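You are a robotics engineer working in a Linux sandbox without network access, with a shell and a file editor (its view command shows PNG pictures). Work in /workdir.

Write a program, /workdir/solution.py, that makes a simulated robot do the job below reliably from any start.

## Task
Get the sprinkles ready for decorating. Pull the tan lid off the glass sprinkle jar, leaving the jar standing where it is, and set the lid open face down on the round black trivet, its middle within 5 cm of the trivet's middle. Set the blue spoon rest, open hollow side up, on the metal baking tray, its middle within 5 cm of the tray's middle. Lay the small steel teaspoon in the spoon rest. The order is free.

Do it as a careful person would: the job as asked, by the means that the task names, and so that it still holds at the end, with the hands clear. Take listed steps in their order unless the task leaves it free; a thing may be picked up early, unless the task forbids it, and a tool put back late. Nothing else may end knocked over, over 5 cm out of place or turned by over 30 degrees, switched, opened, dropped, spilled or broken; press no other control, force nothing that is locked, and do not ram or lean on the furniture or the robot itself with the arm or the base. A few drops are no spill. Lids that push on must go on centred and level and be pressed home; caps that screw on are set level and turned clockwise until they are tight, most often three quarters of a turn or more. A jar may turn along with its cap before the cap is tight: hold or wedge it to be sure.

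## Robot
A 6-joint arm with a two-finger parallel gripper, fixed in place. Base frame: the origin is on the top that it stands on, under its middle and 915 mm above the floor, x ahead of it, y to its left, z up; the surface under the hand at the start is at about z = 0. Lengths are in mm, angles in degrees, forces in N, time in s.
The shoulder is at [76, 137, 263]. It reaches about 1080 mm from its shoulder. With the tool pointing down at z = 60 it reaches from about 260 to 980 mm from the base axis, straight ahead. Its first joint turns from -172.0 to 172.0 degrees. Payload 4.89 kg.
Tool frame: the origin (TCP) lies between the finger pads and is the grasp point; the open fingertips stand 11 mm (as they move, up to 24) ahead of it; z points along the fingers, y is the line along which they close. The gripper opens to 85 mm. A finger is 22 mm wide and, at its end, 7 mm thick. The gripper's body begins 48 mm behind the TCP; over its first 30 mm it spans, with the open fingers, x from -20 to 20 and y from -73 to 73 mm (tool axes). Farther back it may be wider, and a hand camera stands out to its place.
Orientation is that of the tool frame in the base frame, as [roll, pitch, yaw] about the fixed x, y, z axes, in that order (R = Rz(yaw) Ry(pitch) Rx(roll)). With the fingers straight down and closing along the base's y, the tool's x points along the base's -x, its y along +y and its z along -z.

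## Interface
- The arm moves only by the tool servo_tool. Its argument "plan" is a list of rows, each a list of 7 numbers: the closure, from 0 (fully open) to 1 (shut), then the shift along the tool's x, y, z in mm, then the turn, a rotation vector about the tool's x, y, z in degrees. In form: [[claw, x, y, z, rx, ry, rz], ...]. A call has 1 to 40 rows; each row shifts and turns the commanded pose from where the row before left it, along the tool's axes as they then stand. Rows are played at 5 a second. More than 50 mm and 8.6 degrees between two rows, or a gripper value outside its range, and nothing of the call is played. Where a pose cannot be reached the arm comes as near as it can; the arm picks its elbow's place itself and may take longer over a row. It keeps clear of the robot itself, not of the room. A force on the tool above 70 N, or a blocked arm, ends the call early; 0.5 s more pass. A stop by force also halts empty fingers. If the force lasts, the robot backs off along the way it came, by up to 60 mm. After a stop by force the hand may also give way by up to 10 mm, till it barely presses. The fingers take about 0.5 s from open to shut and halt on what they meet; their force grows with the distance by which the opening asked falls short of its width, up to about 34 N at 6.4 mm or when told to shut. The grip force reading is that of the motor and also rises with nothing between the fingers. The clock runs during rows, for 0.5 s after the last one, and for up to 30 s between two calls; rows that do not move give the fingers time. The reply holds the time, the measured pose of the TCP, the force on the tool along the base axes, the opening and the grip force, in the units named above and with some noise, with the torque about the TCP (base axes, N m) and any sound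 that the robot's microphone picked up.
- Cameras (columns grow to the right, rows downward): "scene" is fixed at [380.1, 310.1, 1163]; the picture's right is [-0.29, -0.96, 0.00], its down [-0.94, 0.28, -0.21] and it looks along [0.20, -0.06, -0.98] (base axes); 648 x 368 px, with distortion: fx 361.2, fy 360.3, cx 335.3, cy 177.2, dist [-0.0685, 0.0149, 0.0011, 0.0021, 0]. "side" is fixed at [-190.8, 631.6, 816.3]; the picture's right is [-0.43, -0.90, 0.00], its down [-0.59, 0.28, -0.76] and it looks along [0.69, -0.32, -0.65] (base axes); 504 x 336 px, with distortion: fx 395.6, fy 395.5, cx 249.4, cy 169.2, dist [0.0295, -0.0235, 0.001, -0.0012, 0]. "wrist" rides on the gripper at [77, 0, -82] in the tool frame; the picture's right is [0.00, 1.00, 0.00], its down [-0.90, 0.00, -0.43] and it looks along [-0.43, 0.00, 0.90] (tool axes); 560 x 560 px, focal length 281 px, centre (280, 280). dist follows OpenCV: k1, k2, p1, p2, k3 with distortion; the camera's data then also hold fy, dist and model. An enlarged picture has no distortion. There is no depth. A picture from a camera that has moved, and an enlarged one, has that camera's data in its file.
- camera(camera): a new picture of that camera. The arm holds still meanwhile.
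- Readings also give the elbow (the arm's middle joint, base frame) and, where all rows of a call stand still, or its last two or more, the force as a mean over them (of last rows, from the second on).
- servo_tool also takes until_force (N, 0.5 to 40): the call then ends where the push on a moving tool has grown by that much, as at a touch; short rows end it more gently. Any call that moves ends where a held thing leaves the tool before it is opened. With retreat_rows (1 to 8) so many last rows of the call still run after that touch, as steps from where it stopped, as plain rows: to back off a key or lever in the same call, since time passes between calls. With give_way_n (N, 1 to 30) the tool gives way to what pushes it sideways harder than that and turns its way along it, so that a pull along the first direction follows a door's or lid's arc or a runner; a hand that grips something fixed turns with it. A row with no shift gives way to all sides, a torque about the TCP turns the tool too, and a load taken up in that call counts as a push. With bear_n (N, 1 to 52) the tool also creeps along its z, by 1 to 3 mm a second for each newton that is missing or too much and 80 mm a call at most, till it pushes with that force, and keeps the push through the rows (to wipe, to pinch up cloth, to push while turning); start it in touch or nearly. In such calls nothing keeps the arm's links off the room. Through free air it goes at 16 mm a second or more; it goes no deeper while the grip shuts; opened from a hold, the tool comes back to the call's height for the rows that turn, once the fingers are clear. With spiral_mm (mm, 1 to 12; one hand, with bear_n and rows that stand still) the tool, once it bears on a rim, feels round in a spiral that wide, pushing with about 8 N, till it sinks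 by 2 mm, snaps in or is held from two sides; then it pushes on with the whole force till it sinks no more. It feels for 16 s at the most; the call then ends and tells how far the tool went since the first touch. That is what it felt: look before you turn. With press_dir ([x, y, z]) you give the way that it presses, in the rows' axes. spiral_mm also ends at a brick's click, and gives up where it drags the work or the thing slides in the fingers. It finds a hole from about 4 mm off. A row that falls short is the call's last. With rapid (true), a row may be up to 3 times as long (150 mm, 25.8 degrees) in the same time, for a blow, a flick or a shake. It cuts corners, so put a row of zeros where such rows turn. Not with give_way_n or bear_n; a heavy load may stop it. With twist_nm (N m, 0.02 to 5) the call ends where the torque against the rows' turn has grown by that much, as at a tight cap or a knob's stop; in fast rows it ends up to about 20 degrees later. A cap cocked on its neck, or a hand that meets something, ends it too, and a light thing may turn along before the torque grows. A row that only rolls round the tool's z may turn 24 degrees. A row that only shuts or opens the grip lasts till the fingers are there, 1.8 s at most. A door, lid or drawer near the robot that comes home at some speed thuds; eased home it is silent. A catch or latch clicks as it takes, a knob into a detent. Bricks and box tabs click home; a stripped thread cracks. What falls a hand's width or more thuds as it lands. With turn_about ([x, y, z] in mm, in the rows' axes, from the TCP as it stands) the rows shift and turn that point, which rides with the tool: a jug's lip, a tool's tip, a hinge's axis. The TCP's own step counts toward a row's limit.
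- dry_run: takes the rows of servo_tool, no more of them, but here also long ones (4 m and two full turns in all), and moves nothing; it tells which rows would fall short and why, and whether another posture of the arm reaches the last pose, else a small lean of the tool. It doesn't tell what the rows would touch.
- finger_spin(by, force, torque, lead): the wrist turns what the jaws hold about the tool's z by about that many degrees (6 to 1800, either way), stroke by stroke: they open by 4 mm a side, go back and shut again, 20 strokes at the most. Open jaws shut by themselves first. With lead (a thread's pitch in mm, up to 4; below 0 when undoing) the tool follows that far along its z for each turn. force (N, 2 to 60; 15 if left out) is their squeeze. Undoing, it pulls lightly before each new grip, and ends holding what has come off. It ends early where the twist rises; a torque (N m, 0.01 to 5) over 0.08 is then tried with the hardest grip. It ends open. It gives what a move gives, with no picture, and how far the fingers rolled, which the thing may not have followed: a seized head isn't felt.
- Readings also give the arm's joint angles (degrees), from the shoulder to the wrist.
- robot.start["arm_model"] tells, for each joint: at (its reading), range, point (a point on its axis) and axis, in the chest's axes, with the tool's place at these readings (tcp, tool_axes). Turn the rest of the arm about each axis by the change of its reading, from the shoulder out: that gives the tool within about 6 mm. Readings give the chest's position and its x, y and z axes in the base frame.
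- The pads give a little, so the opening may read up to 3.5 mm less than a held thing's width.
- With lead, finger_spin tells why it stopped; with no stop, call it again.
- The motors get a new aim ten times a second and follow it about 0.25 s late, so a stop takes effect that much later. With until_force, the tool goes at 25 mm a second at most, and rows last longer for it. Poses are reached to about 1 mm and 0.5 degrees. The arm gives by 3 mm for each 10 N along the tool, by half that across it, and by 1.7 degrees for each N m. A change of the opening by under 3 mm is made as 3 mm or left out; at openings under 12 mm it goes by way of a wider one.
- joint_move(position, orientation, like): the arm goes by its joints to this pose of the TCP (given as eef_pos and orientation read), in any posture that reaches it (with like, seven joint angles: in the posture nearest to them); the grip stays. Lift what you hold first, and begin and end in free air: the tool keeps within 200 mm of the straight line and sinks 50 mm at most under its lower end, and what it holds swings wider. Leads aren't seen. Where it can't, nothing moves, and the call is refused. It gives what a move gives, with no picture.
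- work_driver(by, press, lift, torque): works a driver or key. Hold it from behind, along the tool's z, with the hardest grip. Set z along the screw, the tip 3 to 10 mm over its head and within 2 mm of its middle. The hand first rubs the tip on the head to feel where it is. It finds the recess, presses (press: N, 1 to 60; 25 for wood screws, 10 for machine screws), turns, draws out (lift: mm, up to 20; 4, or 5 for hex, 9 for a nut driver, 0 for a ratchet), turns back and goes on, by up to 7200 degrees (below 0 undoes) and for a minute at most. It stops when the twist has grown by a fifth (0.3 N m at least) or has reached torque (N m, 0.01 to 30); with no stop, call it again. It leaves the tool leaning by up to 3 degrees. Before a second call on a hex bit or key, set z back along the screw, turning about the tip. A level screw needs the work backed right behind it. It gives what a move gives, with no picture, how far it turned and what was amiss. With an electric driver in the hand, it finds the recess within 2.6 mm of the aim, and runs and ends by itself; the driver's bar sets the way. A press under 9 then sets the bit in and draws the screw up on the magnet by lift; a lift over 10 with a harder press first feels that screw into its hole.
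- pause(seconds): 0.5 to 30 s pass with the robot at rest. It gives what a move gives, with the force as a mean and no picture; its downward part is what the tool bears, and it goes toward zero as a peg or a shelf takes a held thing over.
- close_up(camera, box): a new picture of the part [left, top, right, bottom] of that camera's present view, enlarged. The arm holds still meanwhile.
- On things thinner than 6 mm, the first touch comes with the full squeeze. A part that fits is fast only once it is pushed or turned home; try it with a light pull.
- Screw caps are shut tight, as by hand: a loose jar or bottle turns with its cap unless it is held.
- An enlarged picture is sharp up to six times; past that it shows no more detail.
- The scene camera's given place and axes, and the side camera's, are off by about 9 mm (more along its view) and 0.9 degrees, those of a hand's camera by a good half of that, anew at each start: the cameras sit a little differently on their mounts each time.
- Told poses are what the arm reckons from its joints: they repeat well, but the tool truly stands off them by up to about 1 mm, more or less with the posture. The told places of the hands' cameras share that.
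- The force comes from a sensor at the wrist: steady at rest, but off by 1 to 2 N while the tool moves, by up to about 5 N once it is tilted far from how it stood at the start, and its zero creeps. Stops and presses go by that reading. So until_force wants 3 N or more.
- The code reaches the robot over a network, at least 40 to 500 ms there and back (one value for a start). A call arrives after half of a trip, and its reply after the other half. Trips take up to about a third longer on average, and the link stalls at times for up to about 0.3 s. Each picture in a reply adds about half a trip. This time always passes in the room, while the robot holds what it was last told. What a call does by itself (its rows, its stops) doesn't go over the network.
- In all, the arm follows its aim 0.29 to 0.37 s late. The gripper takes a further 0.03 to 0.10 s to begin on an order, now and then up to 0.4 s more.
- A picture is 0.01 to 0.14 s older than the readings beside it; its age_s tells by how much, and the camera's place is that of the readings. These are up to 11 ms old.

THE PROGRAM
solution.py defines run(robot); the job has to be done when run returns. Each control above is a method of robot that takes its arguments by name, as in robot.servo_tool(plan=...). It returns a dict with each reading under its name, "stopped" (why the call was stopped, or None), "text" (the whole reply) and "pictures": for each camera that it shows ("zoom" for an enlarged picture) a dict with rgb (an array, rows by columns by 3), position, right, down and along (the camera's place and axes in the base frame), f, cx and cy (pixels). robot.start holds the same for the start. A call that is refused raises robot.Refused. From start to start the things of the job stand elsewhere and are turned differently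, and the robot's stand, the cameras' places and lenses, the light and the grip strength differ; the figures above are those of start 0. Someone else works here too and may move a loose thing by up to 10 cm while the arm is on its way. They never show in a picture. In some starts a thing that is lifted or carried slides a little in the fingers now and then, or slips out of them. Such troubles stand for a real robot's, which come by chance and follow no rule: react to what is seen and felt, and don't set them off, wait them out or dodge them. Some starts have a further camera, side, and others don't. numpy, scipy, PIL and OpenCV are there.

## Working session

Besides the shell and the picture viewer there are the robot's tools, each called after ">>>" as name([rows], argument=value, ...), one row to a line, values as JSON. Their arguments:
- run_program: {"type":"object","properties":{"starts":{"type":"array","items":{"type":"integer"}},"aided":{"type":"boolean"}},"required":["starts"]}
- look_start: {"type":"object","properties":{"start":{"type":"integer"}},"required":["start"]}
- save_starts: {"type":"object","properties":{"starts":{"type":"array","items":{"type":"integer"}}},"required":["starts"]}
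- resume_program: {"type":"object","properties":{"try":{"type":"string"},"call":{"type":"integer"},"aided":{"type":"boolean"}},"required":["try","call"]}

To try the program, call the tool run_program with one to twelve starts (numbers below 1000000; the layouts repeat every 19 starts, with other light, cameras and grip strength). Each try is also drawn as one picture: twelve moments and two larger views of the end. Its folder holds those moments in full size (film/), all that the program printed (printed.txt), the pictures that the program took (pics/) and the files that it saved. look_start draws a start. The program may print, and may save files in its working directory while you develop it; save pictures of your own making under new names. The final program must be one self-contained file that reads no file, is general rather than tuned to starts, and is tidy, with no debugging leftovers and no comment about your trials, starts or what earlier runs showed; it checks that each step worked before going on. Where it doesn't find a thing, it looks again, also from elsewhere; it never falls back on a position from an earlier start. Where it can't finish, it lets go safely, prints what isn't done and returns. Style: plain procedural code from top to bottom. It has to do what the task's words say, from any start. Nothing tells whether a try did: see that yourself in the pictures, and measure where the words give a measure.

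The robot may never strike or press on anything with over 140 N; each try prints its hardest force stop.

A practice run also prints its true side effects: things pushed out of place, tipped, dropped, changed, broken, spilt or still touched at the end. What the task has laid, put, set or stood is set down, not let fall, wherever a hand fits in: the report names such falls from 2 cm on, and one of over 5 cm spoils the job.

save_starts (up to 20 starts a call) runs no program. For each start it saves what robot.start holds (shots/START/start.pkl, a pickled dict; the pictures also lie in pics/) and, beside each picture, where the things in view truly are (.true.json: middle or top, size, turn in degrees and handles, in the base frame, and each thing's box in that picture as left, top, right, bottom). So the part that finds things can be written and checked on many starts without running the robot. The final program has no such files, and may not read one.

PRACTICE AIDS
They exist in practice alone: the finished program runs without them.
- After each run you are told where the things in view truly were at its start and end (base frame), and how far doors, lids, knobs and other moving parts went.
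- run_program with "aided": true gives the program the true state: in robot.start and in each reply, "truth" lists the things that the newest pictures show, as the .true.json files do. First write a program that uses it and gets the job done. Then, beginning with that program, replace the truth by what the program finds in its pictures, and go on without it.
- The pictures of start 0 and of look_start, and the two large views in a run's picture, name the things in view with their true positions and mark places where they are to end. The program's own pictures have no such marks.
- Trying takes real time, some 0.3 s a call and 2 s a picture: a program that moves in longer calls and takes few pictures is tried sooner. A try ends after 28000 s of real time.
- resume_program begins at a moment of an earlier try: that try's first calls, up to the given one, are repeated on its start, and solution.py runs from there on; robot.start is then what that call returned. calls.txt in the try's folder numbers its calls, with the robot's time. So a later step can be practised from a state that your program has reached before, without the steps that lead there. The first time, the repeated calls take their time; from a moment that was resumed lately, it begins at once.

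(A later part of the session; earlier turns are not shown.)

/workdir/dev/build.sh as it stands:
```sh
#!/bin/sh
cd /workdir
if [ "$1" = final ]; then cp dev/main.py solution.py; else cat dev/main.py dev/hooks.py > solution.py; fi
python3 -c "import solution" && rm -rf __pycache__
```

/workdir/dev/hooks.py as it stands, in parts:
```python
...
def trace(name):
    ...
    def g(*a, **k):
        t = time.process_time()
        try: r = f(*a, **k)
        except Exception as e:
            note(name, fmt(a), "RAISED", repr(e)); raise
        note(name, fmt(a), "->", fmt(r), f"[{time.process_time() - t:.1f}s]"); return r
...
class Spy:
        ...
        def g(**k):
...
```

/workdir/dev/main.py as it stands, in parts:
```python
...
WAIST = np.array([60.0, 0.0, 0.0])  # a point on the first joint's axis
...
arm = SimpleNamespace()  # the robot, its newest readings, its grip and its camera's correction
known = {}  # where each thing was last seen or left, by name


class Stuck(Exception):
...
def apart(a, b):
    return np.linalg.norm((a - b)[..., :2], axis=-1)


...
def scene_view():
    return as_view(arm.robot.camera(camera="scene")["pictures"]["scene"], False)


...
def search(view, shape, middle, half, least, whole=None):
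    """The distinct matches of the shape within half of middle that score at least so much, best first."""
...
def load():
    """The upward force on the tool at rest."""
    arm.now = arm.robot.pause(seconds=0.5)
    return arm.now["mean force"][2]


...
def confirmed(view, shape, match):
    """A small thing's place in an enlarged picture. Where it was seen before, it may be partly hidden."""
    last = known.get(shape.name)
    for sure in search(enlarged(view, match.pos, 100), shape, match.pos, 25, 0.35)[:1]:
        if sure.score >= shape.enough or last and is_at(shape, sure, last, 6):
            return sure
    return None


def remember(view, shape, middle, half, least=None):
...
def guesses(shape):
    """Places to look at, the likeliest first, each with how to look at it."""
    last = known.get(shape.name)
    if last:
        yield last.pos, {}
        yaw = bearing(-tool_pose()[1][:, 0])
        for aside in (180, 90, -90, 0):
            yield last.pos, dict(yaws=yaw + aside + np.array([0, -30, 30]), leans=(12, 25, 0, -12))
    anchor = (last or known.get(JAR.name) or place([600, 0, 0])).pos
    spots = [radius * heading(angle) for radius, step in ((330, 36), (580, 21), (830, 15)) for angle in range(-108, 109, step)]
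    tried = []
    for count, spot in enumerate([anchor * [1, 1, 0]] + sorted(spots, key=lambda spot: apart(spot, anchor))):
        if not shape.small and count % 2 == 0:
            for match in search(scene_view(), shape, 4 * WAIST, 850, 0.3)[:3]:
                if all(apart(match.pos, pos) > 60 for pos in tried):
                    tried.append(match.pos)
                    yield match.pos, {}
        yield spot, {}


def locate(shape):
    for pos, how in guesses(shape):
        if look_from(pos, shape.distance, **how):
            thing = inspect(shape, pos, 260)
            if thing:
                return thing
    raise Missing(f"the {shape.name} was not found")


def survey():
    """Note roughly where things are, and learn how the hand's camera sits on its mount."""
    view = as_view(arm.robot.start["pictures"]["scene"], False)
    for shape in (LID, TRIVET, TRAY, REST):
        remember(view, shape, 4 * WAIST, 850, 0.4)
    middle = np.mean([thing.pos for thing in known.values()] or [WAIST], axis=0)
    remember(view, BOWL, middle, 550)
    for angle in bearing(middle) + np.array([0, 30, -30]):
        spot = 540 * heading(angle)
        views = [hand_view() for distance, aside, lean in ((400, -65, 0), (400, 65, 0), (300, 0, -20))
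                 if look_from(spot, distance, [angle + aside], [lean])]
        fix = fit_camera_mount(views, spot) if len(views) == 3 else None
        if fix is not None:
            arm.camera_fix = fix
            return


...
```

```bash
cd /workdir; grep "approach (teas\|take (teas\|RAISED\|locate (teas\|PLAN\| T teas" runs/039_start229/trace.txt | sed 's/, (\[.*-> / -> /' | cut -c1-170 | sed -n '3,50p'
```

```text
 177.5 carry (([327.5, -288.3, 44.0] y-260 s0.00, [333.8, -271.9, 44.0] y-260 s0.00, [340.1, -255.7, 44.0] y-259 s0.00, [346.2, -240.1, 44.0] y-257 s0.00), Counter()) RAI
 177.5 bring (tray, f, Counter()) RAISED Stuck('a move was stopped: stopped in row 7: the held thing left the tool; the commanded pose is now the measured one')
 177.5 rest_step (Counter()) RAISED Stuck('a move was stopped: stopped in row 7: the held thing left the tool; the commanded pose is now the measured one')
 209.4 PLAN 14 high 0 [(368, -204, 44, -245), (395, -127, 44, -239), (422, -50, 44, -231)] [0.1s]
 255.7 PLAN 4 high 0 [(425, -49, 44, -232)] [0.1s]
 305.7 locate (teaspoon) -> [758.7, 127.5, 1.0] y315 s0.54 [9.2s]
 316.4 approach (teaspoon, [758.7, 127.5, 1.0] y315 s0.54 -> (hold(-24,180,-20,1.5), 314.57) [0.2s]
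 333.1 take (teaspoon, [758.7, 127.5, 1.0] y315 s0.54 -> True [2.9s]
 333.1 PLAN 42 high 8 [(758, 127, 44, -405), (699, 122, 112, -385), (612, 115, 112, -385), (582, 97, 44, -418), (552, 79, 52, -450), (523, 62, 52, -482), (493, 44, 52, -5
            T teaspoon [758.0, 127.0, 49.0] t0 off [0.2, 0.4, -1.3] foot 43
            T teaspoon [663.0, 120.0, 118.0] t1 off [0.3, 0.7, -1.2] foot 112
            T teaspoon [589.0, 101.0, 49.0] t0 off [0.4, 0.8, -1.6] foot 44
            T teaspoon [547.0, 76.0, 58.0] t0 off [0.3, -0.0, -1.1] foot 52
            T teaspoon [508.0, 47.0, 18.0] t174 off [3.7, -4.0, -40.7] foot 52
 346.8 carry (([757.7, 126.6, 44.0] y-405 s0.00, [748.9, 125.9, 44.0] y-399 s0.00, [740.0, 125.2, 44.0] y-393 s0.00, [731.2, 124.5, 112.0] y-387 s0.00), Counter()) RAISED
 346.8 bring (spoon rest, f, Counter()) RAISED Stuck('a move was stopped: stopped in row 7: the held thing left the tool; the commanded pose is now the measured one')
 346.8 spoon_step (Counter()) RAISED Stuck('a move was stopped: stopped in row 7: the held thing left the tool; the commanded pose is now the measured one')
            T teaspoon [508.0, 47.0, 18.0] t174 off [3.7, -3.9, -40.7] foot 52
 360.1 locate (teaspoon) -> [508.2, 46.7, 1.0] y211 s0.54 [2.6s]
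 367.6 approach (teaspoon, [508.2, 46.7, 1.0] y211 s0.54 -> (hold(-12,180,0,1.5), 211.14) [0.1s]
 385.4 take (teaspoon, [508.2, 46.7, 1.0] y211 s0.54 -> True [2.4s]
 385.4 PLAN 14 high 0 [(508, 47, 52, -148), (506, 46, 52, -184), (458, 21, 52, -209)] [0.1s]
            T teaspoon [508.0, 47.0, 68.0] t174 off [-0.0, -0.3, 7.9] foot 53
            T teaspoon [490.0, 37.0, 66.0] t174 off [0.1, 0.0, 7.6] foot 51
            T teaspoon [427.0, 5.0, 67.0] t174 off [0.3, -0.3, 8.2] foot 52
            T teaspoon [427.0, 4.0, 52.0] t175 off [0.3, -0.3, 7.9] foot 37
            T teaspoon [428.0, 4.0, 34.0] t174 off [0.3, -0.1, 7.5] foot 20
            T teaspoon [435.0, 9.0, 20.0] t148 off [7.3, 4.9, -6.5] foot 20
```

```bash
cd /workdir; cat > dev/t_spsc.py <<'E'
import sys,glob,re,pickle,numpy as np
good=[];bad=[];looks=[]
for d in sorted(glob.glob('/workdir/runs/03[12359]*')):
    L=pickle.load(open(d+'/log.pkl','rb')); pic=None; first=None; n=0
    for l in open(d+'/trace.txt'):
        m=re.search(r'PIC (\d+)',l)
        if m: pic=L[int(m[1])]
        if 'search (view, teaspoon' in l and ', 260)' in l and first is None: n+=1
        if 'locate (teaspoon)' in l and first is None: first=n
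        m=re.search(r'search \(view, teaspoon, \[.*?\], 25\) -> \(\[(.*?)\] y\S+ s([\d.]+)',l)
        if m:
            p=np.array([float(x) for x in m[1].split(',')])
            if p[2]>5: continue
            t=[x for x in pic['truth'] or [] if x['name']=='teaspoon']
            ok=t and np.linalg.norm(p[:2]-t[0]['centre'][:2])<8
            (good if ok else bad).append((float(m[2]),d[-3:],p[:2].round().tolist()))
    looks.append(first)
print('good',len(good),sorted(g[0] for g in good)[:25]); print('bad',sorted(bad,reverse=True)[:12]); print('looks',looks)
E
python3 dev/t_spsc.py
```

```text
good 146 [0.41, 0.44, 0.44, 0.46, 0.46, 0.47, 0.48, 0.48, 0.48, 0.49, 0.49, 0.5, 0.5, 0.51, 0.51, 0.52, 0.52, 0.53, 0.53, 0.54, 0.54, 0.54, 0.54, 0.55, 0.55]
bad [(0.4, '236', [446.0, 775.0]), (0.4, '231', [952.0, -256.0]), (0.4, '218', [707.0, -140.0]), (0.38, '225', [576.0, -306.0]), (0.38, '219', [812.0, -264.0]), (0.37, '218', [711.0, -134.0]), (0.36, '225', [889.0, -363.0])]
looks [4, 1, 3, 2, 1, 1, 3, 1, 1, 2, 4, 2, 2, 1, 1, 1, 2, 6, 1, 1, 1, 2, 3, 2, 1, 1, 1, 1, 6, 1, 2, 4, 2, 1, 5, 3, 2, 1, 3, 1, 2, 6, 1, 1, 1, 32, 2, 4, 2]
```

```bash
cd /workdir; cp dev/main.py dev/main_v4.py; python3 - <<'E'
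p='/workdir/dev/main.py'; s=open(p).read()
def rep(a,b):
    global s
    assert s.count(a)==1,(s.count(a),a); s=s.replace(a,b)
rep('''known = {}  # where each thing was last seen or left, by name
''','''known = {}  # where each thing was last seen or left, by name
hints = []  # doubtful matches of the thing being sought, worth a look of their own
''')
rep('''            return sure
    return None
''','''            return sure
        hints.append(sure)
    return None
''')
rep('''            for match in search(scene_view(), shape, 4 * WAIST, 850, 0.3)[:3]:
                if all(apart(match.pos, pos) > 60 for pos in tried):
                    tried.append(match.pos)
                    yield match.pos, {}
        yield spot, {}
''','''            hints.extend(search(scene_view(), shape, 4 * WAIST, 850, 0.3)[:3])
        while hints:
            hint = hints.pop(0).pos
            if all(apart(hint, pos) > 60 for pos in tried):
                tried.append(hint)
                yield hint, {}
        yield spot, {}
''')
rep('''def locate(shape):
''','''def locate(shape):
    hints.clear()
''')
rep('''    survey()
    steps =''','''    try:
        survey()
    except (Stuck, robot.Refused) as trouble:
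        print(trouble)
    steps =''')
open(p,'w').write(s)
E
dev/build.sh; awk 'length>125{print FILENAME": "FNR": "length}' dev/main.py; python3 - <<'E'
import ast,collections
t=ast.parse(open('/workdir/dev/main.py').read())
uses=collections.Counter(n.id for n in ast.walk(t) if isinstance(n,ast.Name) and isinstance(n.ctx,ast.Load))
top=[]
for n in t.body:
    if isinstance(n,(ast.FunctionDef,ast.ClassDef)): top.append(n.name)
    elif isinstance(n,ast.Assign): top+=[x.id for y in n.targets for x in ast.walk(y) if isinstance(x,ast.Name)]
    elif isinstance(n,(ast.Import,ast.ImportFrom)): top+=[a.asname or a.name for a in n.names]
print('unused top',[n for n in top if not uses[n]])
for f in ast.walk(t):
    if isinstance(f,ast.FunctionDef):
        ld={n.id for n in ast.walk(f) if isinstance(n,ast.Name) and isinstance(n.ctx,ast.Load)}
        st={n.id for n in ast.walk(f) if isinstance(n,ast.Name) and isinstance(n.ctx,ast.Store)}|{a.arg for a in f.args.args}
        u=st-ld-{'_'}
        if u: print(f.name,u)
        sh=st&set(top)
        if sh: print('shadows',f.name,sh)
E
```

```text
dev/main.py: 638: 127
unused top ['run']
```

>>> run_program(starts=[240,241,242,243,244,245,246,248,251,254,255,257], aided=true)

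```text
start 240: the program ran to its end; ended at 300 s after 167 calls; force stops 0; side effects: none; picture: runs/040_start240/film.png
truly, at the start (base frame, mm): sprinkle jar middle [865.0, -260.0, 47.0], turned 27.0 degrees; lid middle [866.0, -260.0, 97.0], turned 27.0 degrees; trivet top [384.0, -42.0, 18.0], turned -45.0 degrees; spoon rest middle [374.0, -503.0, 14.0], turned -18.0 degrees; baking sheet top [589.0, -295.0, 4.0], turned 129.0 degrees; teaspoon middle [905.0, 14.0, 7.0], turned 135.0 degrees; pretzel bag middle [475.0, 244.0, 49.0]; plain pretzel middle [531.0, 244.0, 40.0], turned -111.0 degrees; plain pretzel middle [528.0, 246.0, 34.0], turned -160.0 degrees; plain pretzel middle [489.0, 210.0, 39.0], turned 150.0 degrees; plain pretzel middle [498.0, 210.0, 35.0], turned 23.0 degrees; plain pretzel middle [527.0, 235.0, 28.0], turned 65.0 degrees; plain pretzel middle [505.0, 204.0, 31.0], turned 137.0 degrees; plain pretzel middle [496.0, 266.0, 31.0], turned -117.0 degrees; plain pretzel middle [467.0, 233.0, 32.0], turned -147.0 degrees; plain pretzel middle [527.0, 249.0, 23.0], turned 168.0 degrees
truly, at the end (base frame, mm): sprinkle jar middle [859.0, -260.0, 47.0], turned 27.0 degrees; lid middle [382.0, -42.0, 31.0], turned 27.0 degrees; trivet top [384.0, -42.0, 18.0], turned -45.0 degrees; spoon rest middle [578.0, -291.0, 18.0], turned 128.0 degrees; baking sheet top [589.0, -295.0, 4.0], turned 129.0 degrees; teaspoon middle [571.0, -281.0, 22.0], turned 126.0 degrees; baking tray middle [589.0, -295.0, 9.0], turned 129.0 degrees; trivet middle [384.0, -42.0, 9.0], turned -45.0 degrees; wafer bowl middle [750.0, 28.0, 34.0], turned 135.0 degrees
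truly, parts that move: second island drawer slides from 0 (shut) to 420 (open) mm: 0 at the start, 0 to 0 on the way, 0 at the end
Done.

start 241: the program ran to its end; ended at 233 s after 213 calls; force stops 0; side effects: none; picture: runs/040_start241/film.png
truly, at the start (base frame, mm): sprinkle jar middle [706.0, 544.0, 47.0], turned -112.0 degrees; lid middle [706.0, 544.0, 97.0], turned -112.0 degrees; trivet top [194.0, 241.0, 18.0], turned -130.0 degrees; spoon rest middle [452.0, 29.0, 14.0], turned -59.0 degrees; baking sheet top [580.0, 325.0, 4.0], turned -178.0 degrees; teaspoon middle [580.0, 700.0, 7.0], turned 180.0 degrees; pretzel bag middle [114.0, 558.0, 49.0]; plain pretzel middle [147.0, 544.0, 39.0], turned -165.0 degrees; plain pretzel middle [154.0, 598.0, 40.0], turned -66.0 degrees; plain pretzel middle [154.0, 551.0, 35.0], turned 68.0 degrees; plain pretzel middle [163.0, 551.0, 31.0], turned -178.0 degrees; plain pretzel middle [149.0, 597.0, 34.0], turned -115.0 degrees; plain pretzel middle [156.0, 589.0, 28.0], turned 110.0 degrees; plain pretzel middle [163.0, 563.0, 23.0], turned -62.0 degrees; plain pretzel middle [116.0, 545.0, 32.0], turned -102.0 degrees; plain pretzel middle [164.0, 552.0, 18.0], turned 37.0 degrees
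truly, at the end (base frame, mm): sprinkle jar middle [707.0, 544.0, 47.0], turned -113.0 degrees; lid middle [193.0, 241.0, 31.0], turned -173.0 degrees; trivet top [194.0, 241.0, 18.0], turned -130.0 degrees; spoon rest middle [574.0, 328.0, 18.0], turned 1.0 degrees; baking sheet top [580.0, 325.0, 4.0], turned -178.0 degrees; teaspoon middle [585.0, 325.0, 22.0], turned 3.0 degrees; baking tray middle [580.0, 325.0, 9.0], turned -178.0 degrees; wafer bowl middle [460.0, 600.0, 34.0], turned 180.0 degrees; trivet middle [194.0, 241.0, 9.0], turned -130.0 degrees
Done.

start 242: the program ran to its end; ended at 214 s after 155 calls; force stops 0; side effects: none; picture: runs/040_start242/film.png
truly, at the start (base frame, mm): sprinkle jar middle [887.0, -196.0, 47.0], turned -15.0 degrees; lid middle [887.0, -196.0, 97.0], turned -15.0 degrees; trivet top [347.0, -78.0, 18.0], turned 140.0 degrees; spoon rest middle [459.0, -528.0, 14.0], turned -114.0 degrees; baking sheet top [640.0, -251.0, 4.0], turned 137.0 degrees; teaspoon middle [829.0, -86.0, 7.0], turned 26.0 degrees; baking tray middle [640.0, -251.0, 9.0], turned 137.0 degrees; wafer bowl middle [750.0, 28.0, 34.0], turned 135.0 degrees; trivet middle [347.0, -78.0, 9.0], turned 140.0 degrees
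truly, at the end (base frame, mm): sprinkle jar middle [883.0, -193.0, 47.0], turned -16.0 degrees; lid middle [362.0, -83.0, 31.0], turned -62.0 degrees; trivet top [347.0, -78.0, 18.0], turned 140.0 degrees; spoon rest middle [637.0, -243.0, 18.0], turned 136.0 degrees; baking sheet top [640.0, -251.0, 4.0], turned 137.0 degrees; teaspoon middle [629.0, -230.0, 22.0], turned 137.0 degrees; baking tray middle [640.0, -251.0, 9.0], turned 137.0 degrees; wafer bowl middle [750.0, 28.0, 34.0], turned 135.0 degrees; trivet middle [347.0, -78.0, 9.0], turned 140.0 degrees
Done.

start 243: the program ran to its end; ended at 383 s after 231 calls; force stops 0; side effects: none; picture: runs/040_start243/film.png
truly, at the start (base frame, mm): sprinkle jar middle [841.0, -4.0, 47.0], turned -14.0 degrees; lid middle [841.0, -4.0, 97.0], turned -14.0 degrees; trivet top [231.0, 102.0, 18.0], turned 149.0 degrees; spoon rest middle [328.0, -352.0, 14.0], turned -20.0 degrees; baking sheet top [579.0, -194.0, 4.0], turned 152.0 degrees; teaspoon middle [856.0, 112.0, 7.0], turned 140.0 degrees; wafer bowl middle [679.0, 170.0, 34.0], turned 135.0 degrees; plain pretzel middle [434.0, 345.0, 31.0], turned 137.0 degrees; plain pretzel middle [427.0, 351.0, 35.0], turned 23.0 degrees; plain pretzel middle [418.0, 352.0, 39.0], turned 150.0 degrees; plain pretzel middle [443.0, 354.0, 23.0], turned -107.0 degrees; plain pretzel middle [435.0, 345.0, 18.0], turned -8.0 degrees; plain pretzel middle [461.0, 385.0, 40.0], turned -111.0 degrees; plain pretzel middle [456.0, 377.0, 28.0], turned 65.0 degrees; plain pretzel middle [433.0, 343.0, 9.0], turned 155.0 degrees; plain pretzel middle [457.0, 388.0, 34.0], turned -160.0 degrees
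truly, at the end (base frame, mm): sprinkle jar middle [836.0, -4.0, 47.0], turned -19.0 degrees; lid middle [230.0, 100.0, 31.0], turned -68.0 degrees; trivet top [231.0, 102.0, 18.0], turned 149.0 degrees; spoon rest middle [585.0, -197.0, 18.0], turned 153.0 degrees; baking sheet top [579.0, -194.0, 4.0], turned 152.0 degrees; teaspoon middle [573.0, -194.0, 23.0], turned 148.0 degrees; baking tray middle [579.0, -194.0, 9.0], turned 152.0 degrees; wafer bowl middle [679.0, 170.0, 34.0], turned 135.0 degrees
the lid has not come off
Done.

start 244: the program ran to its end; ended at 283 s after 203 calls; force stops 0; side effects: none; picture: runs/040_start244/film.png
truly, at the start (base frame, mm): sprinkle jar middle [969.0, -197.0, 47.0], turned -153.0 degrees; lid middle [969.0, -197.0, 97.0], turned -153.0 degrees; trivet top [419.0, 22.0, 18.0], turned -105.0 degrees; spoon rest middle [318.0, -320.0, 14.0], turned -22.0 degrees; baking sheet top [733.0, -267.0, 4.0], turned 140.0 degrees; teaspoon middle [940.0, 49.0, 7.0], turned 135.0 degrees; trivet middle [419.0, 22.0, 9.0], turned -105.0 degrees; baking tray middle [733.0, -267.0, 9.0], turned 140.0 degrees
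truly, at the end (base frame, mm): sprinkle jar middle [969.0, -195.0, 47.0], turned -153.0 degrees; lid middle [419.0, 21.0, 31.0], turned -76.0 degrees; trivet top [419.0, 22.0, 18.0], turned -105.0 degrees; spoon rest middle [734.0, -255.0, 18.0], turned 140.0 degrees; baking sheet top [733.0, -267.0, 4.0], turned 140.0 degrees; teaspoon middle [725.0, -245.0, 22.0], turned 139.0 degrees; baking tray middle [733.0, -267.0, 9.0], turned 140.0 degrees; wafer bowl middle [785.0, 64.0, 34.0], turned 135.0 degrees
Done.

start 245: the program ran to its end; ended at 209 s after 163 calls; force stops 0; side effects: none; picture: runs/040_start245/film.png
truly, at the start (base frame, mm): sprinkle jar middle [974.0, -202.0, 47.0], turned 27.0 degrees; lid middle [974.0, -202.0, 97.0], turned 27.0 degrees; trivet top [273.0, -59.0, 18.0], turned -115.0 degrees; spoon rest middle [298.0, -409.0, 14.0], turned 90.0 degrees; baking sheet top [596.0, -250.0, 4.0], turned -30.0 degrees; teaspoon middle [905.0, 14.0, 7.0], turned 135.0 degrees; trivet middle [273.0, -59.0, 9.0], turned -115.0 degrees; baking tray middle [596.0, -250.0, 9.0], turned -30.0 degrees
truly, at the end (base frame, mm): sprinkle jar middle [974.0, -207.0, 47.0], turned 28.0 degrees; lid middle [272.0, -59.0, 31.0], turned 178.0 degrees; trivet top [273.0, -59.0, 18.0], turned -115.0 degrees; spoon rest middle [593.0, -243.0, 18.0], turned 150.0 degrees; baking sheet top [596.0, -250.0, 4.0], turned -30.0 degrees; teaspoon middle [582.0, -235.0, 22.0], turned 149.0 degrees; baking tray middle [596.0, -250.0, 9.0], turned -30.0 degrees; wafer bowl middle [750.0, 28.0, 34.0], turned 135.0 degrees; trivet middle [273.0, -59.0, 9.0], turned -115.0 degrees
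truly, parts that move: first island drawer slides from 0 (shut) to 420 (open) mm: 0 at the start, 0 to 0 on the way, 0 at the end
Done.

start 246: the program ran to its end; ended at 186 s after 154 calls; force stops 0; side effects: none; picture: runs/040_start246/film.png
truly, at the start (base frame, mm): sprinkle jar middle [954.0, -190.0, 47.0], turned 57.0 degrees; lid middle [954.0, -190.0, 97.0], turned 57.0 degrees; trivet top [279.0, -91.0, 18.0], turned -74.0 degrees; spoon rest middle [521.0, -432.0, 14.0], turned 138.0 degrees; baking sheet top [640.0, -251.0, 4.0], turned 137.0 degrees; teaspoon middle [830.0, -126.0, 7.0], turned 78.0 degrees; pretzel bag middle [475.0, 244.0, 49.0]; plain pretzel middle [430.0, 249.0, 37.0], turned -112.0 degrees; plain pretzel middle [489.0, 210.0, 39.0], turned 150.0 degrees; plain pretzel middle [467.0, 233.0, 32.0], turned -147.0 degrees; plain pretzel middle [440.0, 261.0, 32.0], turned 88.0 degrees; plain pretzel middle [431.0, 250.0, 25.0], turned 55.0 degrees; plain pretzel middle [498.0, 210.0, 35.0], turned 23.0 degrees; plain pretzel middle [477.0, 238.0, 26.0], turned -113.0 degrees; plain pretzel middle [505.0, 204.0, 31.0], turned 137.0 degrees; plain pretzel middle [444.0, 248.0, 20.0], turned 59.0 degrees
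truly, at the end (base frame, mm): sprinkle jar middle [955.0, -193.0, 47.0], turned 58.0 degrees; lid middle [279.0, -92.0, 31.0], turned 178.0 degrees; trivet top [279.0, -91.0, 18.0], turned -74.0 degrees; spoon rest middle [647.0, -252.0, 18.0], turned 136.0 degrees; baking sheet top [640.0, -251.0, 4.0], turned 137.0 degrees; teaspoon middle [638.0, -242.0, 22.0], turned 136.0 degrees; baking tray middle [640.0, -251.0, 9.0], turned 137.0 degrees; wafer bowl middle [750.0, 28.0, 34.0], turned 135.0 degrees
Done.

start 248: the program ran to its end; ended at 213 s after 226 calls; force stops 0; side effects: none; picture: runs/040_start248/film.png
truly, at the start (base frame, mm): sprinkle jar middle [720.0, 57.0, 47.0], turned -87.0 degrees; lid middle [720.0, 57.0, 97.0], turned -87.0 degrees; trivet top [129.0, 234.0, 18.0], turned 102.0 degrees; spoon rest middle [330.0, -287.0, 14.0], turned 101.0 degrees; baking sheet top [440.0, -11.0, 4.0], turned 135.0 degrees; teaspoon middle [759.0, 128.0, 7.0], turned -45.0 degrees; wafer bowl middle [608.0, 240.0, 34.0], turned 135.0 degrees; baking tray middle [440.0, -11.0, 9.0], turned 135.0 degrees; plain pretzel middle [363.0, 416.0, 31.0], turned 137.0 degrees; plain pretzel middle [357.0, 422.0, 35.0], turned 23.0 degrees; plain pretzel middle [347.0, 422.0, 39.0], turned 150.0 degrees; plain pretzel middle [365.0, 416.0, 18.0], turned -8.0 degrees; plain pretzel middle [372.0, 425.0, 23.0], turned -107.0 degrees; plain pretzel middle [362.0, 413.0, 9.0], turned 155.0 degrees; plain pretzel middle [390.0, 456.0, 40.0], turned -111.0 degrees; plain pretzel middle [385.0, 447.0, 28.0], turned 65.0 degrees
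truly, at the end (base frame, mm): sprinkle jar middle [719.0, 56.0, 47.0], turned -86.0 degrees; lid middle [129.0, 233.0, 31.0], turned -27.0 degrees; trivet top [129.0, 234.0, 18.0], turned 102.0 degrees; spoon rest middle [445.0, -10.0, 18.0], turned 135.0 degrees; baking sheet top [440.0, -11.0, 4.0], turned 135.0 degrees; teaspoon middle [439.0, 3.0, 22.0], turned 138.0 degrees; baking tray middle [440.0, -11.0, 9.0], turned 135.0 degrees; wafer bowl middle [608.0, 240.0, 34.0], turned 135.0 degrees
Done.

start 251: the program ran to its end; ended at 356 s after 271 calls; force stops 0; side effects: none; picture: runs/040_start251/film.png
truly, at the start (base frame, mm): sprinkle jar middle [766.0, 105.0, 47.0], turned -123.0 degrees; lid middle [766.0, 105.0, 97.0], turned -123.0 degrees; trivet top [12.0, 316.0, 19.0], turned -13.0 degrees; spoon rest middle [324.0, -322.0, 14.0], turned -118.0 degrees; baking sheet top [365.0, 66.0, 4.0], turned 123.0 degrees; teaspoon middle [588.0, 427.0, 7.0], turned -39.0 degrees; wafer bowl middle [537.0, 311.0, 34.0], turned 135.0 degrees; plain pretzel middle [293.0, 487.0, 31.0], turned 137.0 degrees; plain pretzel middle [286.0, 493.0, 35.0], turned 23.0 degrees; plain pretzel middle [277.0, 493.0, 39.0], turned 150.0 degrees; plain pretzel middle [301.0, 495.0, 23.0], turned -107.0 degrees; plain pretzel middle [294.0, 486.0, 18.0], turned -8.0 degrees; plain pretzel middle [319.0, 527.0, 40.0], turned -111.0 degrees; plain pretzel middle [315.0, 518.0, 28.0], turned 65.0 degrees; pretzel bag middle [263.0, 527.0, 49.0]; plain pretzel middle [292.0, 484.0, 9.0], turned 155.0 degrees
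truly, at the end (base frame, mm): sprinkle jar middle [763.0, 109.0, 47.0], turned -122.0 degrees; lid middle [12.0, 316.0, 32.0], turned -45.0 degrees; trivet top [12.0, 316.0, 19.0], turned -13.0 degrees; spoon rest middle [355.0, 71.0, 18.0], turned 123.0 degrees; baking sheet top [365.0, 66.0, 4.0], turned 123.0 degrees; teaspoon middle [351.0, 83.0, 22.0], turned 125.0 degrees; baking tray middle [365.0, 66.0, 9.0], turned 123.0 degrees; wafer bowl middle [537.0, 311.0, 34.0], turned 135.0 degrees
truly, parts that move: first island drawer slides from 0 (shut) to 420 (open) mm: 0 at the start, 0 to 0 on the way, 0 at the end
Done.

start 254: the program ran to its end; ended at 214 s after 168 calls; force stops 0; side effects: none; picture: runs/040_start254/film.png
truly, at the start (base frame, mm): sprinkle jar middle [491.0, -379.0, 47.0], turned -65.0 degrees; lid middle [491.0, -379.0, 97.0], turned -65.0 degrees; trivet top [537.0, 272.0, 18.0], turned -49.0 degrees; spoon rest middle [231.0, 214.0, 14.0], turned -51.0 degrees; baking sheet top [315.0, -145.0, 4.0], turned 47.0 degrees; teaspoon middle [580.0, -410.0, 7.0], turned 45.0 degrees; wafer bowl middle [594.0, -255.0, 34.0], turned 45.0 degrees; tongs middle [544.0, -608.0, 15.0], turned 138.0 degrees; baking tray middle [315.0, -145.0, 9.0], turned 47.0 degrees; dipping fork middle [654.0, -548.0, 6.0], turned 129.0 degrees; plain pretzel middle [743.0, -442.0, 10.0], turned 120.0 degrees
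truly, at the end (base frame, mm): sprinkle jar middle [493.0, -374.0, 47.0], turned -65.0 degrees; lid middle [536.0, 269.0, 31.0], turned 10.0 degrees; trivet top [537.0, 272.0, 18.0], turned -50.0 degrees; spoon rest middle [322.0, -139.0, 18.0], turned -134.0 degrees; baking sheet top [315.0, -145.0, 4.0], turned 47.0 degrees; teaspoon middle [310.0, -147.0, 22.0], turned -135.0 degrees; baking tray middle [315.0, -145.0, 9.0], turned 47.0 degrees; wafer bowl middle [594.0, -255.0, 34.0], turned 45.0 degrees
Done.

start 255: the program ran to its end; ended at 252 s after 189 calls; force stops 0; side effects: none; picture: runs/040_start255/film.png
truly, at the start (base frame, mm): sprinkle jar middle [909.0, -114.0, 47.0], turned 91.0 degrees; lid middle [909.0, -114.0, 97.0], turned 91.0 degrees; trivet top [263.0, -31.0, 18.0], turned -41.0 degrees; spoon rest middle [412.0, -327.0, 14.0], turned 125.0 degrees; baking sheet top [675.0, -216.0, 4.0], turned 137.0 degrees; teaspoon middle [940.0, 49.0, 7.0], turned 135.0 degrees; baking tray middle [675.0, -216.0, 9.0], turned 137.0 degrees; trivet middle [263.0, -31.0, 9.0], turned -41.0 degrees
truly, at the end (base frame, mm): sprinkle jar middle [904.0, -114.0, 47.0], turned 91.0 degrees; lid middle [260.0, -32.0, 31.0], turned 0.0 degrees; trivet top [263.0, -31.0, 18.0], turned -41.0 degrees; spoon rest middle [673.0, -208.0, 18.0], turned 135.0 degrees; baking sheet top [675.0, -216.0, 4.0], turned 137.0 degrees; teaspoon middle [666.0, -198.0, 22.0], turned 134.0 degrees; baking tray middle [675.0, -216.0, 9.0], turned 137.0 degrees; wafer bowl middle [785.0, 64.0, 34.0], turned 135.0 degrees
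Done.

start 257: the program ran to its end; ended at 390 s after 286 calls; force stops 0; side effects: none; picture: runs/040_start257/film.png
truly, at the start (base frame, mm): sprinkle jar middle [935.0, -112.0, 47.0], turned -8.0 degrees; lid middle [935.0, -112.0, 97.0], turned -8.0 degrees; trivet top [249.0, 124.0, 19.0], turned -80.0 degrees; spoon rest middle [400.0, -355.0, 14.0], turned -118.0 degrees; baking sheet top [640.0, -180.0, 4.0], turned 137.0 degrees; teaspoon middle [843.0, 185.0, 7.0], turned 124.0 degrees; wafer bowl middle [750.0, 99.0, 34.0], turned 135.0 degrees; baking tray middle [640.0, -180.0, 9.0], turned 137.0 degrees; plain pretzel middle [505.0, 275.0, 31.0], turned 137.0 degrees; plain pretzel middle [498.0, 281.0, 35.0], turned 23.0 degrees; plain pretzel middle [489.0, 281.0, 39.0], turned 150.0 degrees; plain pretzel middle [506.0, 274.0, 18.0], turned -8.0 degrees; plain pretzel middle [513.0, 283.0, 23.0], turned -107.0 degrees; plain pretzel middle [504.0, 272.0, 9.0], turned 155.0 degrees; plain pretzel middle [531.0, 315.0, 40.0], turned -111.0 degrees; plain pretzel middle [527.0, 306.0, 28.0], turned 65.0 degrees
truly, at the end (base frame, mm): sprinkle jar middle [936.0, -111.0, 47.0], turned -8.0 degrees; lid middle [246.0, 124.0, 32.0], turned -83.0 degrees; trivet top [249.0, 124.0, 19.0], turned -80.0 degrees; spoon rest middle [645.0, -178.0, 18.0], turned 137.0 degrees; baking sheet top [640.0, -180.0, 4.0], turned 137.0 degrees; teaspoon middle [635.0, -166.0, 22.0], turned 132.0 degrees; baking tray middle [640.0, -180.0, 9.0], turned 137.0 degrees; wafer bowl middle [749.0, 99.0, 34.0], turned 135.0 degrees
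Done.
```

```bash
cd /workdir; ls; ls dev; cat dev/build.sh; wc -l dev/main.py; sed -n 1,330p dev/main.py
```

```text
dev
pics
runs
shots
solution.py
start0
addfix.py
base.py
brief.sh
build.sh
collect1.py
data.py
e1.py
e2.py
e3.py
e4.py
e5.py
e6.py
e7.py
e8.py
exp.sh
exp_head.py
find.py
find_old.py
fix.pkl
fix13.pkl
hooks.py
kin.py
logs.py
main.py
main_v1.py
main_v2.py
main_v3.py
main_v4.py
mont.py
motion.py
pics.py
sec.sh
spc.pkl
spf.pkl
t_bowl.py
t_bowl2.py
t_cal.py
t_crowd.py
t_end.py
t_find.py
t_map.py
t_rock.py
t_roll.py
t_roll0.py
t_sc.py
t_seat.py
t_seat2.py
t_seat3.py
t_shape.py
t_sp.py
t_sp2.py
t_sp3.py
t_sp4.py
t_spsc.py
t_sum.py
t_tile.py
t_tray.py
t_tv.py
t_z.py
t_z2.py
t_z3.py
vis.py
#!/bin/sh
cd /workdir
if [ "$1" = final ]; then cp dev/main.py solution.py; else cat dev/main.py dev/hooks.py > solution.py; fi
python3 -c "import solution" && rm -rf __pycache__
1117 dev/main.py
"""Get the sprinkles ready: lid onto the trivet, spoon rest onto the tray, teaspoon into the rest.

Things are found by matching their outlines in the pictures, roughly with the scene camera and then
closely with the hand's camera. Each step is checked by a new look and repeated if it did not hold.
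Lengths are in mm, angles in degrees. A thing's place is that of the middle of its foot.
"""
from collections import Counter
from types import SimpleNamespace

import cv2
import numpy as np
from scipy.ndimage import maximum_filter1d
from scipy.optimize import least_squares, minimize
from scipy.spatial.transform import Rotation

UP = np.array([0.0, 0.0, 1.0])
WAIST = np.array([60.0, 0.0, 0.0])  # a point on the first joint's axis
CAMERA = np.array([77.0, 0.0, -82.0])  # the hand's camera in the tool frame
FULL_OPENING = 85.0
ALL_ROUND = range(0, 360, 30)
TRAVEL_HEIGHT = 180.0
HOVER = 125.0
CARRY = 44.0  # the height of a carried thing's foot: low, in case it slips
ON_JAR, ON_TRIVET, ON_TRAY = 85.0, 19.0, 4.0  # heights at which things are borne

arm = SimpleNamespace()  # the robot, its newest readings, its grip and its camera's correction
known = {}  # where each thing was last seen or left, by name
hints = []  # doubtful matches of the thing being sought, worth a look of their own


class Stuck(Exception):
    """A go at a step cannot go on."""


class Missing(Exception):
    """A thing is nowhere to be seen."""


# ---------------------------------------------------------------- geometry

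def heading(angle):
    return np.array([np.cos(np.radians(angle)), np.sin(np.radians(angle)), 0.0])


def bearing(vector):
    return np.degrees(np.arctan2(vector[1], vector[0]))


def wrap(angle):
    return (angle + 180) % 360 - 180


def apart(a, b):
    return np.linalg.norm((a - b)[..., :2], axis=-1)


def turn(axis, angle):
    return cv2.Rodrigues(np.asarray(axis, float) * np.radians(angle))[0]


def turn_between(a, b):
    return Rotation.from_matrix(a.T @ b).as_rotvec(degrees=True)


def facing(yaw, lean):
    """Tool axes with the camera looking toward yaw; a negative lean tips the fingers the other way."""
    return turn(UP, yaw) @ turn([0, 1, 0], 180 - lean)


def place(pos, yaw=0.0, score=0.0):
    return SimpleNamespace(pos=np.array(pos, float), yaw=yaw, score=score)


# ---------------------------------------------------------------- how the things look

def colours(rgb):
    return cv2.split(rgb.astype(np.float32) + 25)


def lightness(rgb):
    return np.log(sum(colours(rgb)) / 3)


def fine_detail(rgb):
    light = lightness(rgb)
    return light - cv2.GaussianBlur(light, (0, 0), 1.5)


def grain(rgb):
    light = lightness(rgb)
    return cv2.blur(np.abs(cv2.GaussianBlur(light, (0, 0), 0.7) - cv2.GaussianBlur(light, (0, 0), 1.6)), (5, 5))


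def darkness(rgb):
    light = lightness(rgb)
    return np.maximum(0, np.float32(np.percentile(light, 80)) - light)


def blueness(rgb):
    r, g, b = colours(rgb)
    return np.clip(1 - np.maximum(r, 0.87 * g) / b, 0.08, 0.45)


def tanness(rgb):
    r, g, b = colours(rgb)
    return np.clip((np.minimum(r, g) - b) / r, 0.04, 0.3)


def is_pink(rgb):
    r, g, b = colours(rgb)
    return (r > 1.2 * g) & (b > 0.85 * g)


def is_grey(rgb):
    r, g, b = colours(cv2.blur(rgb, (3, 3)))
    return (np.abs(r / g - np.median(r / g)) < 0.15) & (np.abs(b / g - np.median(b / g)) < 0.22)


def is_glinting(rgb):
    busy = grain(rgb)
    return (busy > 1.5 * np.median(busy)) & is_grey(rgb)


def circle(radius, z):
    return np.array([radius * heading(angle) + z * UP for angle in range(0, 360, 5)])


def mirrored(side):
    side = np.array(side, float)
    return np.vstack([side * [1, -1, 1], side[::-1]])


def strokes(points, along):
    along = along / np.linalg.norm(along, axis=1, keepdims=True)
    return SimpleNamespace(points=points, along=along, inward=np.cross(UP, along))


def model(name, corners, guards=(), **traits):
    """A thing's outline, and how to match it.

    channel: the image in which its edge shows.   surface: which pixels look like its inside.
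    order: 1 if it is higher than its surroundings in that image, 2 if it may be either.
    faint: the weakest slope that counts as an edge (0: judged from the picture).
    guards: lines beside it along which no edge should run.   wall: how far its side shows below its top.
    spread: the outline's tolerance.   cell, turn_step: the steps of the rough search.
    feet: heights at which it may stand.   whole: the share of its outline that has to be in view.
    enough: the score from which a match is believed.   distance: from how far to look at it.
    small: whether it takes an enlarged picture to be sure of it.   radii: of a vessel's foot and top.
    """
    loop = np.vstack([corners, corners[:1]])
    steps = np.linspace(0, len(corners), 240, endpoint=False)
    points = np.stack([np.interp(steps, range(len(loop)), c) for c in loop.T], 1)
    usual = dict(order=1, wall=0, spread=1.0, turn_step=360, feet=(0,), whole=0.65, enough=0.5, distance=300, small=False)
    return SimpleNamespace(
        name=name,
        rim=strokes(points, np.roll(points, -1, 0) - np.roll(points, 1, 0)),
        guards=[strokes(np.linspace(a, b, 24), np.tile(np.subtract(b, a), (24, 1))) for a, b in guards],
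        inside=np.vstack([points * [0.9, k, 1] for k in (0.15, 0.45, 0.75)]),
        reach=np.linalg.norm(points[:, :2], axis=1).max(),
        top=points[:, 2].max(),
        round="turn_step" not in traits,
        **usual | traits)


def grip(tips, offsets, steepest):
    """How a thing is taken: the fingertips' height over its foot, the places along it to take it by,
    the best first, and how far the hand may lean."""
    return SimpleNamespace(tips=tips, offsets=offsets, leans=range(0, -steepest - 1, -10))


TRAY_EDGE = mirrored([(-184, 20, 11), (-184, 62, 11), (-184, 108, 11), (-170, 124, 11), (-115, 124, 11),
                      (-58, 124, 11), (0, 124, 11), (58, 124, 11), (115, 124, 11), (170, 124, 11),
                      (184, 108, 11), (184, 62, 11), (184, 20, 11)])
REST_EDGE = mirrored([(-109, 4, 11), (-102, 16, 11), (-90, 22.7, 11), (-72, 23.5, 11), (-53, 23.5, 12),
                      (-34, 23.5, 14), (-15, 23.6, 15), (-3, 29, 16), (8, 36.5, 17), (20, 42, 18), (35, 45.8, 20),
                      (50, 47, 21), (65, 46, 22), (80, 42, 22), (95, 32, 22), (104, 21, 22), (109, 8, 22)])
SPOON_EDGE = mirrored([(-69.5, 1, 7), (-66, 4, 7), (-45, 3.8, 7), (-24, 3.1, 8), (-3, 2.5, 9), (18, 1.8, 9),
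                       (23, 3, 9), (27, 8, 9), (34, 12.3, 9), (42, 14.2, 9), (50, 14, 9), (58, 12, 9),
                       (65, 8.3, 9), (69.5, 3, 9)])
SPOON_GUARDS = [((-112, 0, 8), (-78, 0, 8)), ((78, 0, 8), (112, 0, 8)),
                ((-65, 12, 8), (12, 10, 8)), ((-65, -12, 8), (12, -10, 8))]
SPOON_GRIP = grip(tips=1.5, offsets=(-12, -24, 0, 10, 46), steepest=40)

LID = model("lid", circle(35, 25), channel=tanness, surface=lambda rgb: tanness(rgb) > 0.13,
            faint=0.015, cell=2.5, spread=0.6, wall=14, feet=(ON_JAR, ON_TRIVET, 2), distance=260,
            grip=grip(tips=4, offsets=(0,), steepest=30))
HELD_LID = model("lid", circle(35, 25), channel=lightness, order=2, faint=0.02, spread=0.4)
TRIVET = model("trivet", circle(89, 18), channel=darkness, surface=lambda rgb: (darkness(rgb) > 0.3) & is_grey(rgb),
               faint=0.04, cell=4, spread=1.5, wall=6, enough=0.45)
TRAY = model("tray", TRAY_EDGE, channel=lightness, surface=lambda rgb: (grain(rgb) < 0.012) & is_grey(rgb),
             order=2, faint=0.025, cell=4, spread=5, turn_step=3, enough=0.55, distance=420)
REST = model("spoon rest", REST_EDGE, channel=blueness, surface=lambda rgb: blueness(rgb) > 0.3,
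             faint=0.018, cell=4, turn_step=6, feet=(2,), enough=0.55,
             grip=grip(tips=1, offsets=(-25, -40), steepest=30))
SPOON = model("teaspoon", SPOON_EDGE, SPOON_GUARDS, channel=fine_detail, surface=is_glinting,
              order=2, faint=0, cell=1.4, spread=0.45, turn_step=3, feet=(1,), whole=0.95, enough=0.47, small=True,
              grip=SPOON_GRIP)
LAID_SPOON = model("teaspoon", SPOON_EDGE, channel=lambda rgb: -blueness(rgb), surface=lambda rgb: blueness(rgb) < 0.3,
                   faint=0.015, cell=1.4, spread=1.2, turn_step=3, feet=(10,), whole=0.95, enough=0.35, small=True,
                   grip=SPOON_GRIP)
JAR = model("jar", circle(34, 94), channel=fine_detail, surface=lambda rgb: np.ones(rgb.shape[:2]),
            order=2, faint=0, cell=2, spread=0.8, enough=0.6, radii=(35, 35))
BOWL = model("wafer bowl", circle(73, 67), channel=lightness, surface=lambda rgb: 2.0 * is_pink(rgb),
             order=2, faint=0.02, cell=3, spread=1.5, whole=0.5, enough=0.35, radii=(52, 76))


# ---------------------------------------------------------------- pictures

def mounted(told, fix):
    """A camera's place and axes, corrected by a shift and a turn in its own frame."""
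    position, axes = told
    return position + axes @ fix[:3], axes @ turn(fix[3:], 1)


def as_view(picture, on_hand):
    told = np.array(picture["position"], float), np.array([picture["right"], picture["down"], picture["along"]]).T
    position, axes = mounted(told, arm.camera_fix) if on_hand else told
    view = SimpleNamespace(
        rgb=picture["rgb"], told=told, position=position, axes=axes,
        focal=np.array([picture["f"], picture.get("fy", picture["f"])]),
        centre=np.array([picture["cx"], picture["cy"]]) - 0.5,
        dist=picture.get("dist", np.zeros(5)), clear=np.zeros(picture["rgb"].shape[:2], np.uint8))
    view.clear[3:-3, 3:-3] = 1
    if on_hand:
        rows, columns = np.indices(view.clear.shape)
        x, y = (columns - view.centre[0]) / view.focal[0], (rows - view.centre[1]) / view.focal[1]
        view.clear[(y > 0.7) | (y > 0.15) & (np.abs(x) > arm.now["gripper_width"] / 300)] = 0  # the fingers
    return view


def outline(shape, thing):
    return shape.rim.points @ turn(UP, thing.yaw).T + thing.pos


def hide(view, points):
    """Mask what lies within an outline and close to it."""
    rim = np.rint(project(view, points)[0]).astype(np.int32)
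    cv2.fillPoly(view.clear, [rim], 0)
    cv2.polylines(view.clear, [rim], True, 0, int(0.1 * view.focal[0]))


def project(view, points):
    """The pixels of points in the base frame, and which of them are in view."""
    local = (points - view.position) @ view.axes
    x, y = np.clip(np.moveaxis(local[..., :2], -1, 0) / np.maximum(local[..., 2], 1e-3), -1.6, 1.6)
    k1, k2, p1, p2, k3 = view.dist
    r2 = x * x + y * y
    gain = 1 + r2 * (k1 + r2 * (k2 + r2 * k3))
    bent = [x * gain + 2 * p1 * x * y + p2 * (r2 + 2 * x * x), y * gain + p1 * (r2 + 2 * y * y) + 2 * p2 * x * y]
    pixels = np.stack(bent, -1) * view.focal + view.centre
    index = np.clip(pixels, 0, np.array(view.clear.shape[::-1]) - 1).astype(int)
    return pixels, (view.clear[index[..., 1], index[..., 0]] > 0) & (r2 < 2.5)


def plan_view(view, image, middle, half, cell):
    """The image as seen from straight above on the level of middle; which cells are in view; their places."""
    ticks = np.arange(-half, half + cell / 2, cell)
    grid = np.stack([*np.meshgrid(ticks, ticks), np.zeros((len(ticks),) * 2)], -1) + middle
    pixels, seen = project(view, grid)
    flat = cv2.remap(image, pixels.astype(np.float32), None, cv2.INTER_LINEAR, borderMode=cv2.BORDER_REPLICATE)
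    return flat, seen, grid


def scene_view():
    return as_view(arm.robot.camera(camera="scene")["pictures"]["scene"], False)


def hand_view():
    return as_view(arm.robot.camera(camera="wrist")["pictures"]["wrist"], True)


def enlarged(view, pos, half):
    """A new picture of the part of the hand camera's view that lies around pos."""
    size = view.rgb.shape[0]
    half = np.clip(half * view.focal[0] / ((pos - view.position) @ view.axes[:, 2]), size / 12, size / 2)
    middle = np.clip(project(view, pos)[0], half, size - half)
    box = [int(edge) for edge in (*middle - half, *middle + half)]
    return as_view(arm.robot.close_up(camera="wrist", box=box)["pictures"]["zoom"], True)


def fit_camera_mount(views, middle):
    """The correction that makes the counter's grain agree between the views, or None if it does not."""
    marks = []
    for view in views:
        flat, seen, grid = plan_view(view, cv2.cvtColor(view.rgb, cv2.COLOR_RGB2GRAY), middle, 420, 1.2)
        mask = cv2.erode(seen.astype(np.uint8), np.ones((13, 13)))
        keys, codes = cv2.SIFT_create(2500, contrastThreshold=0.02).detectAndCompute(flat, mask)
        if len(keys) < 50:
            return None
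        spots = np.array([[*key.pt, 0] for key in keys]) * 1.2 + grid[0, 0]
        marks.append(SimpleNamespace(spots=spots, codes=codes, told=view.told, rays=(spots - view.position) @ view.axes))
    pairs = []
    for i, a in enumerate(marks):
        for b in marks[:i]:
            near = (apart(a.spots[:, None], b.spots) < 45).astype(np.uint8)
            matches = cv2.BFMatcher().knnMatch(a.codes, b.codes, 2, mask=near)
            good = [m[0] for m in matches if len(m) == 2 and m[0].distance < 0.65 * m[1].distance]
            pairs.append([(a.told, a.rays[[m.queryIdx for m in good]]), (b.told, b.rays[[m.trainIdx for m in good]])])

    def on_counter(told, rays, fix):
        position, axes = mounted(told, fix)
        rays = rays @ axes.T
        return position[:2] - rays[:, :2] * position[2] / rays[:, 2:]

    def gaps(fix):
        misses = [(on_counter(*a, fix) - on_counter(*b, fix)).ravel() for a, b in pairs]
        return np.concatenate(misses + [fix * [0.2, 0.2, 0.2, 2, 2, 2]])

    fix = np.zeros(6)
    for scale in (6, 2, 0.7):
        fix = least_squares(gaps, fix, loss="cauchy", f_scale=scale, x_scale=[5, 5, 5, 0.5, 0.5, 0.5]).x
    return fix if np.sum(np.abs(gaps(fix)) < 1) > 200 else None


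# ---------------------------------------------------------------- matching outlines

def edge_field(image, shape, mm_per_pixel):
    """For each pixel, the direction of the edge there as a complex number, of size 1 where it is distinct."""
    smooth = cv2.GaussianBlur(image, (0, 0), 0.7)
    slope = (cv2.Scharr(smooth, -1, 1, 0) + 1j * cv2.Scharr(smooth, -1, 0, 1)) / 32
    size = np.abs(slope) + 1e-6
    field = (slope / size) ** shape.order * size ** 2
    field = np.dstack([field.real, field.imag, size ** 2]).astype(np.float32)
    field = cv2.GaussianBlur(field, (0, 0), shape.spread / mm_per_pixel + 0.3)
    faint = shape.faint or max(1.5 * np.median(size), 0.002)
    return field[..., :2] / (field[..., 2:] + np.float32(faint) ** 2)


def sample(image, pixels):
    return cv2.remap(image, pixels[None].astype(np.float32), None, cv2.INTER_LINEAR)[0]
```

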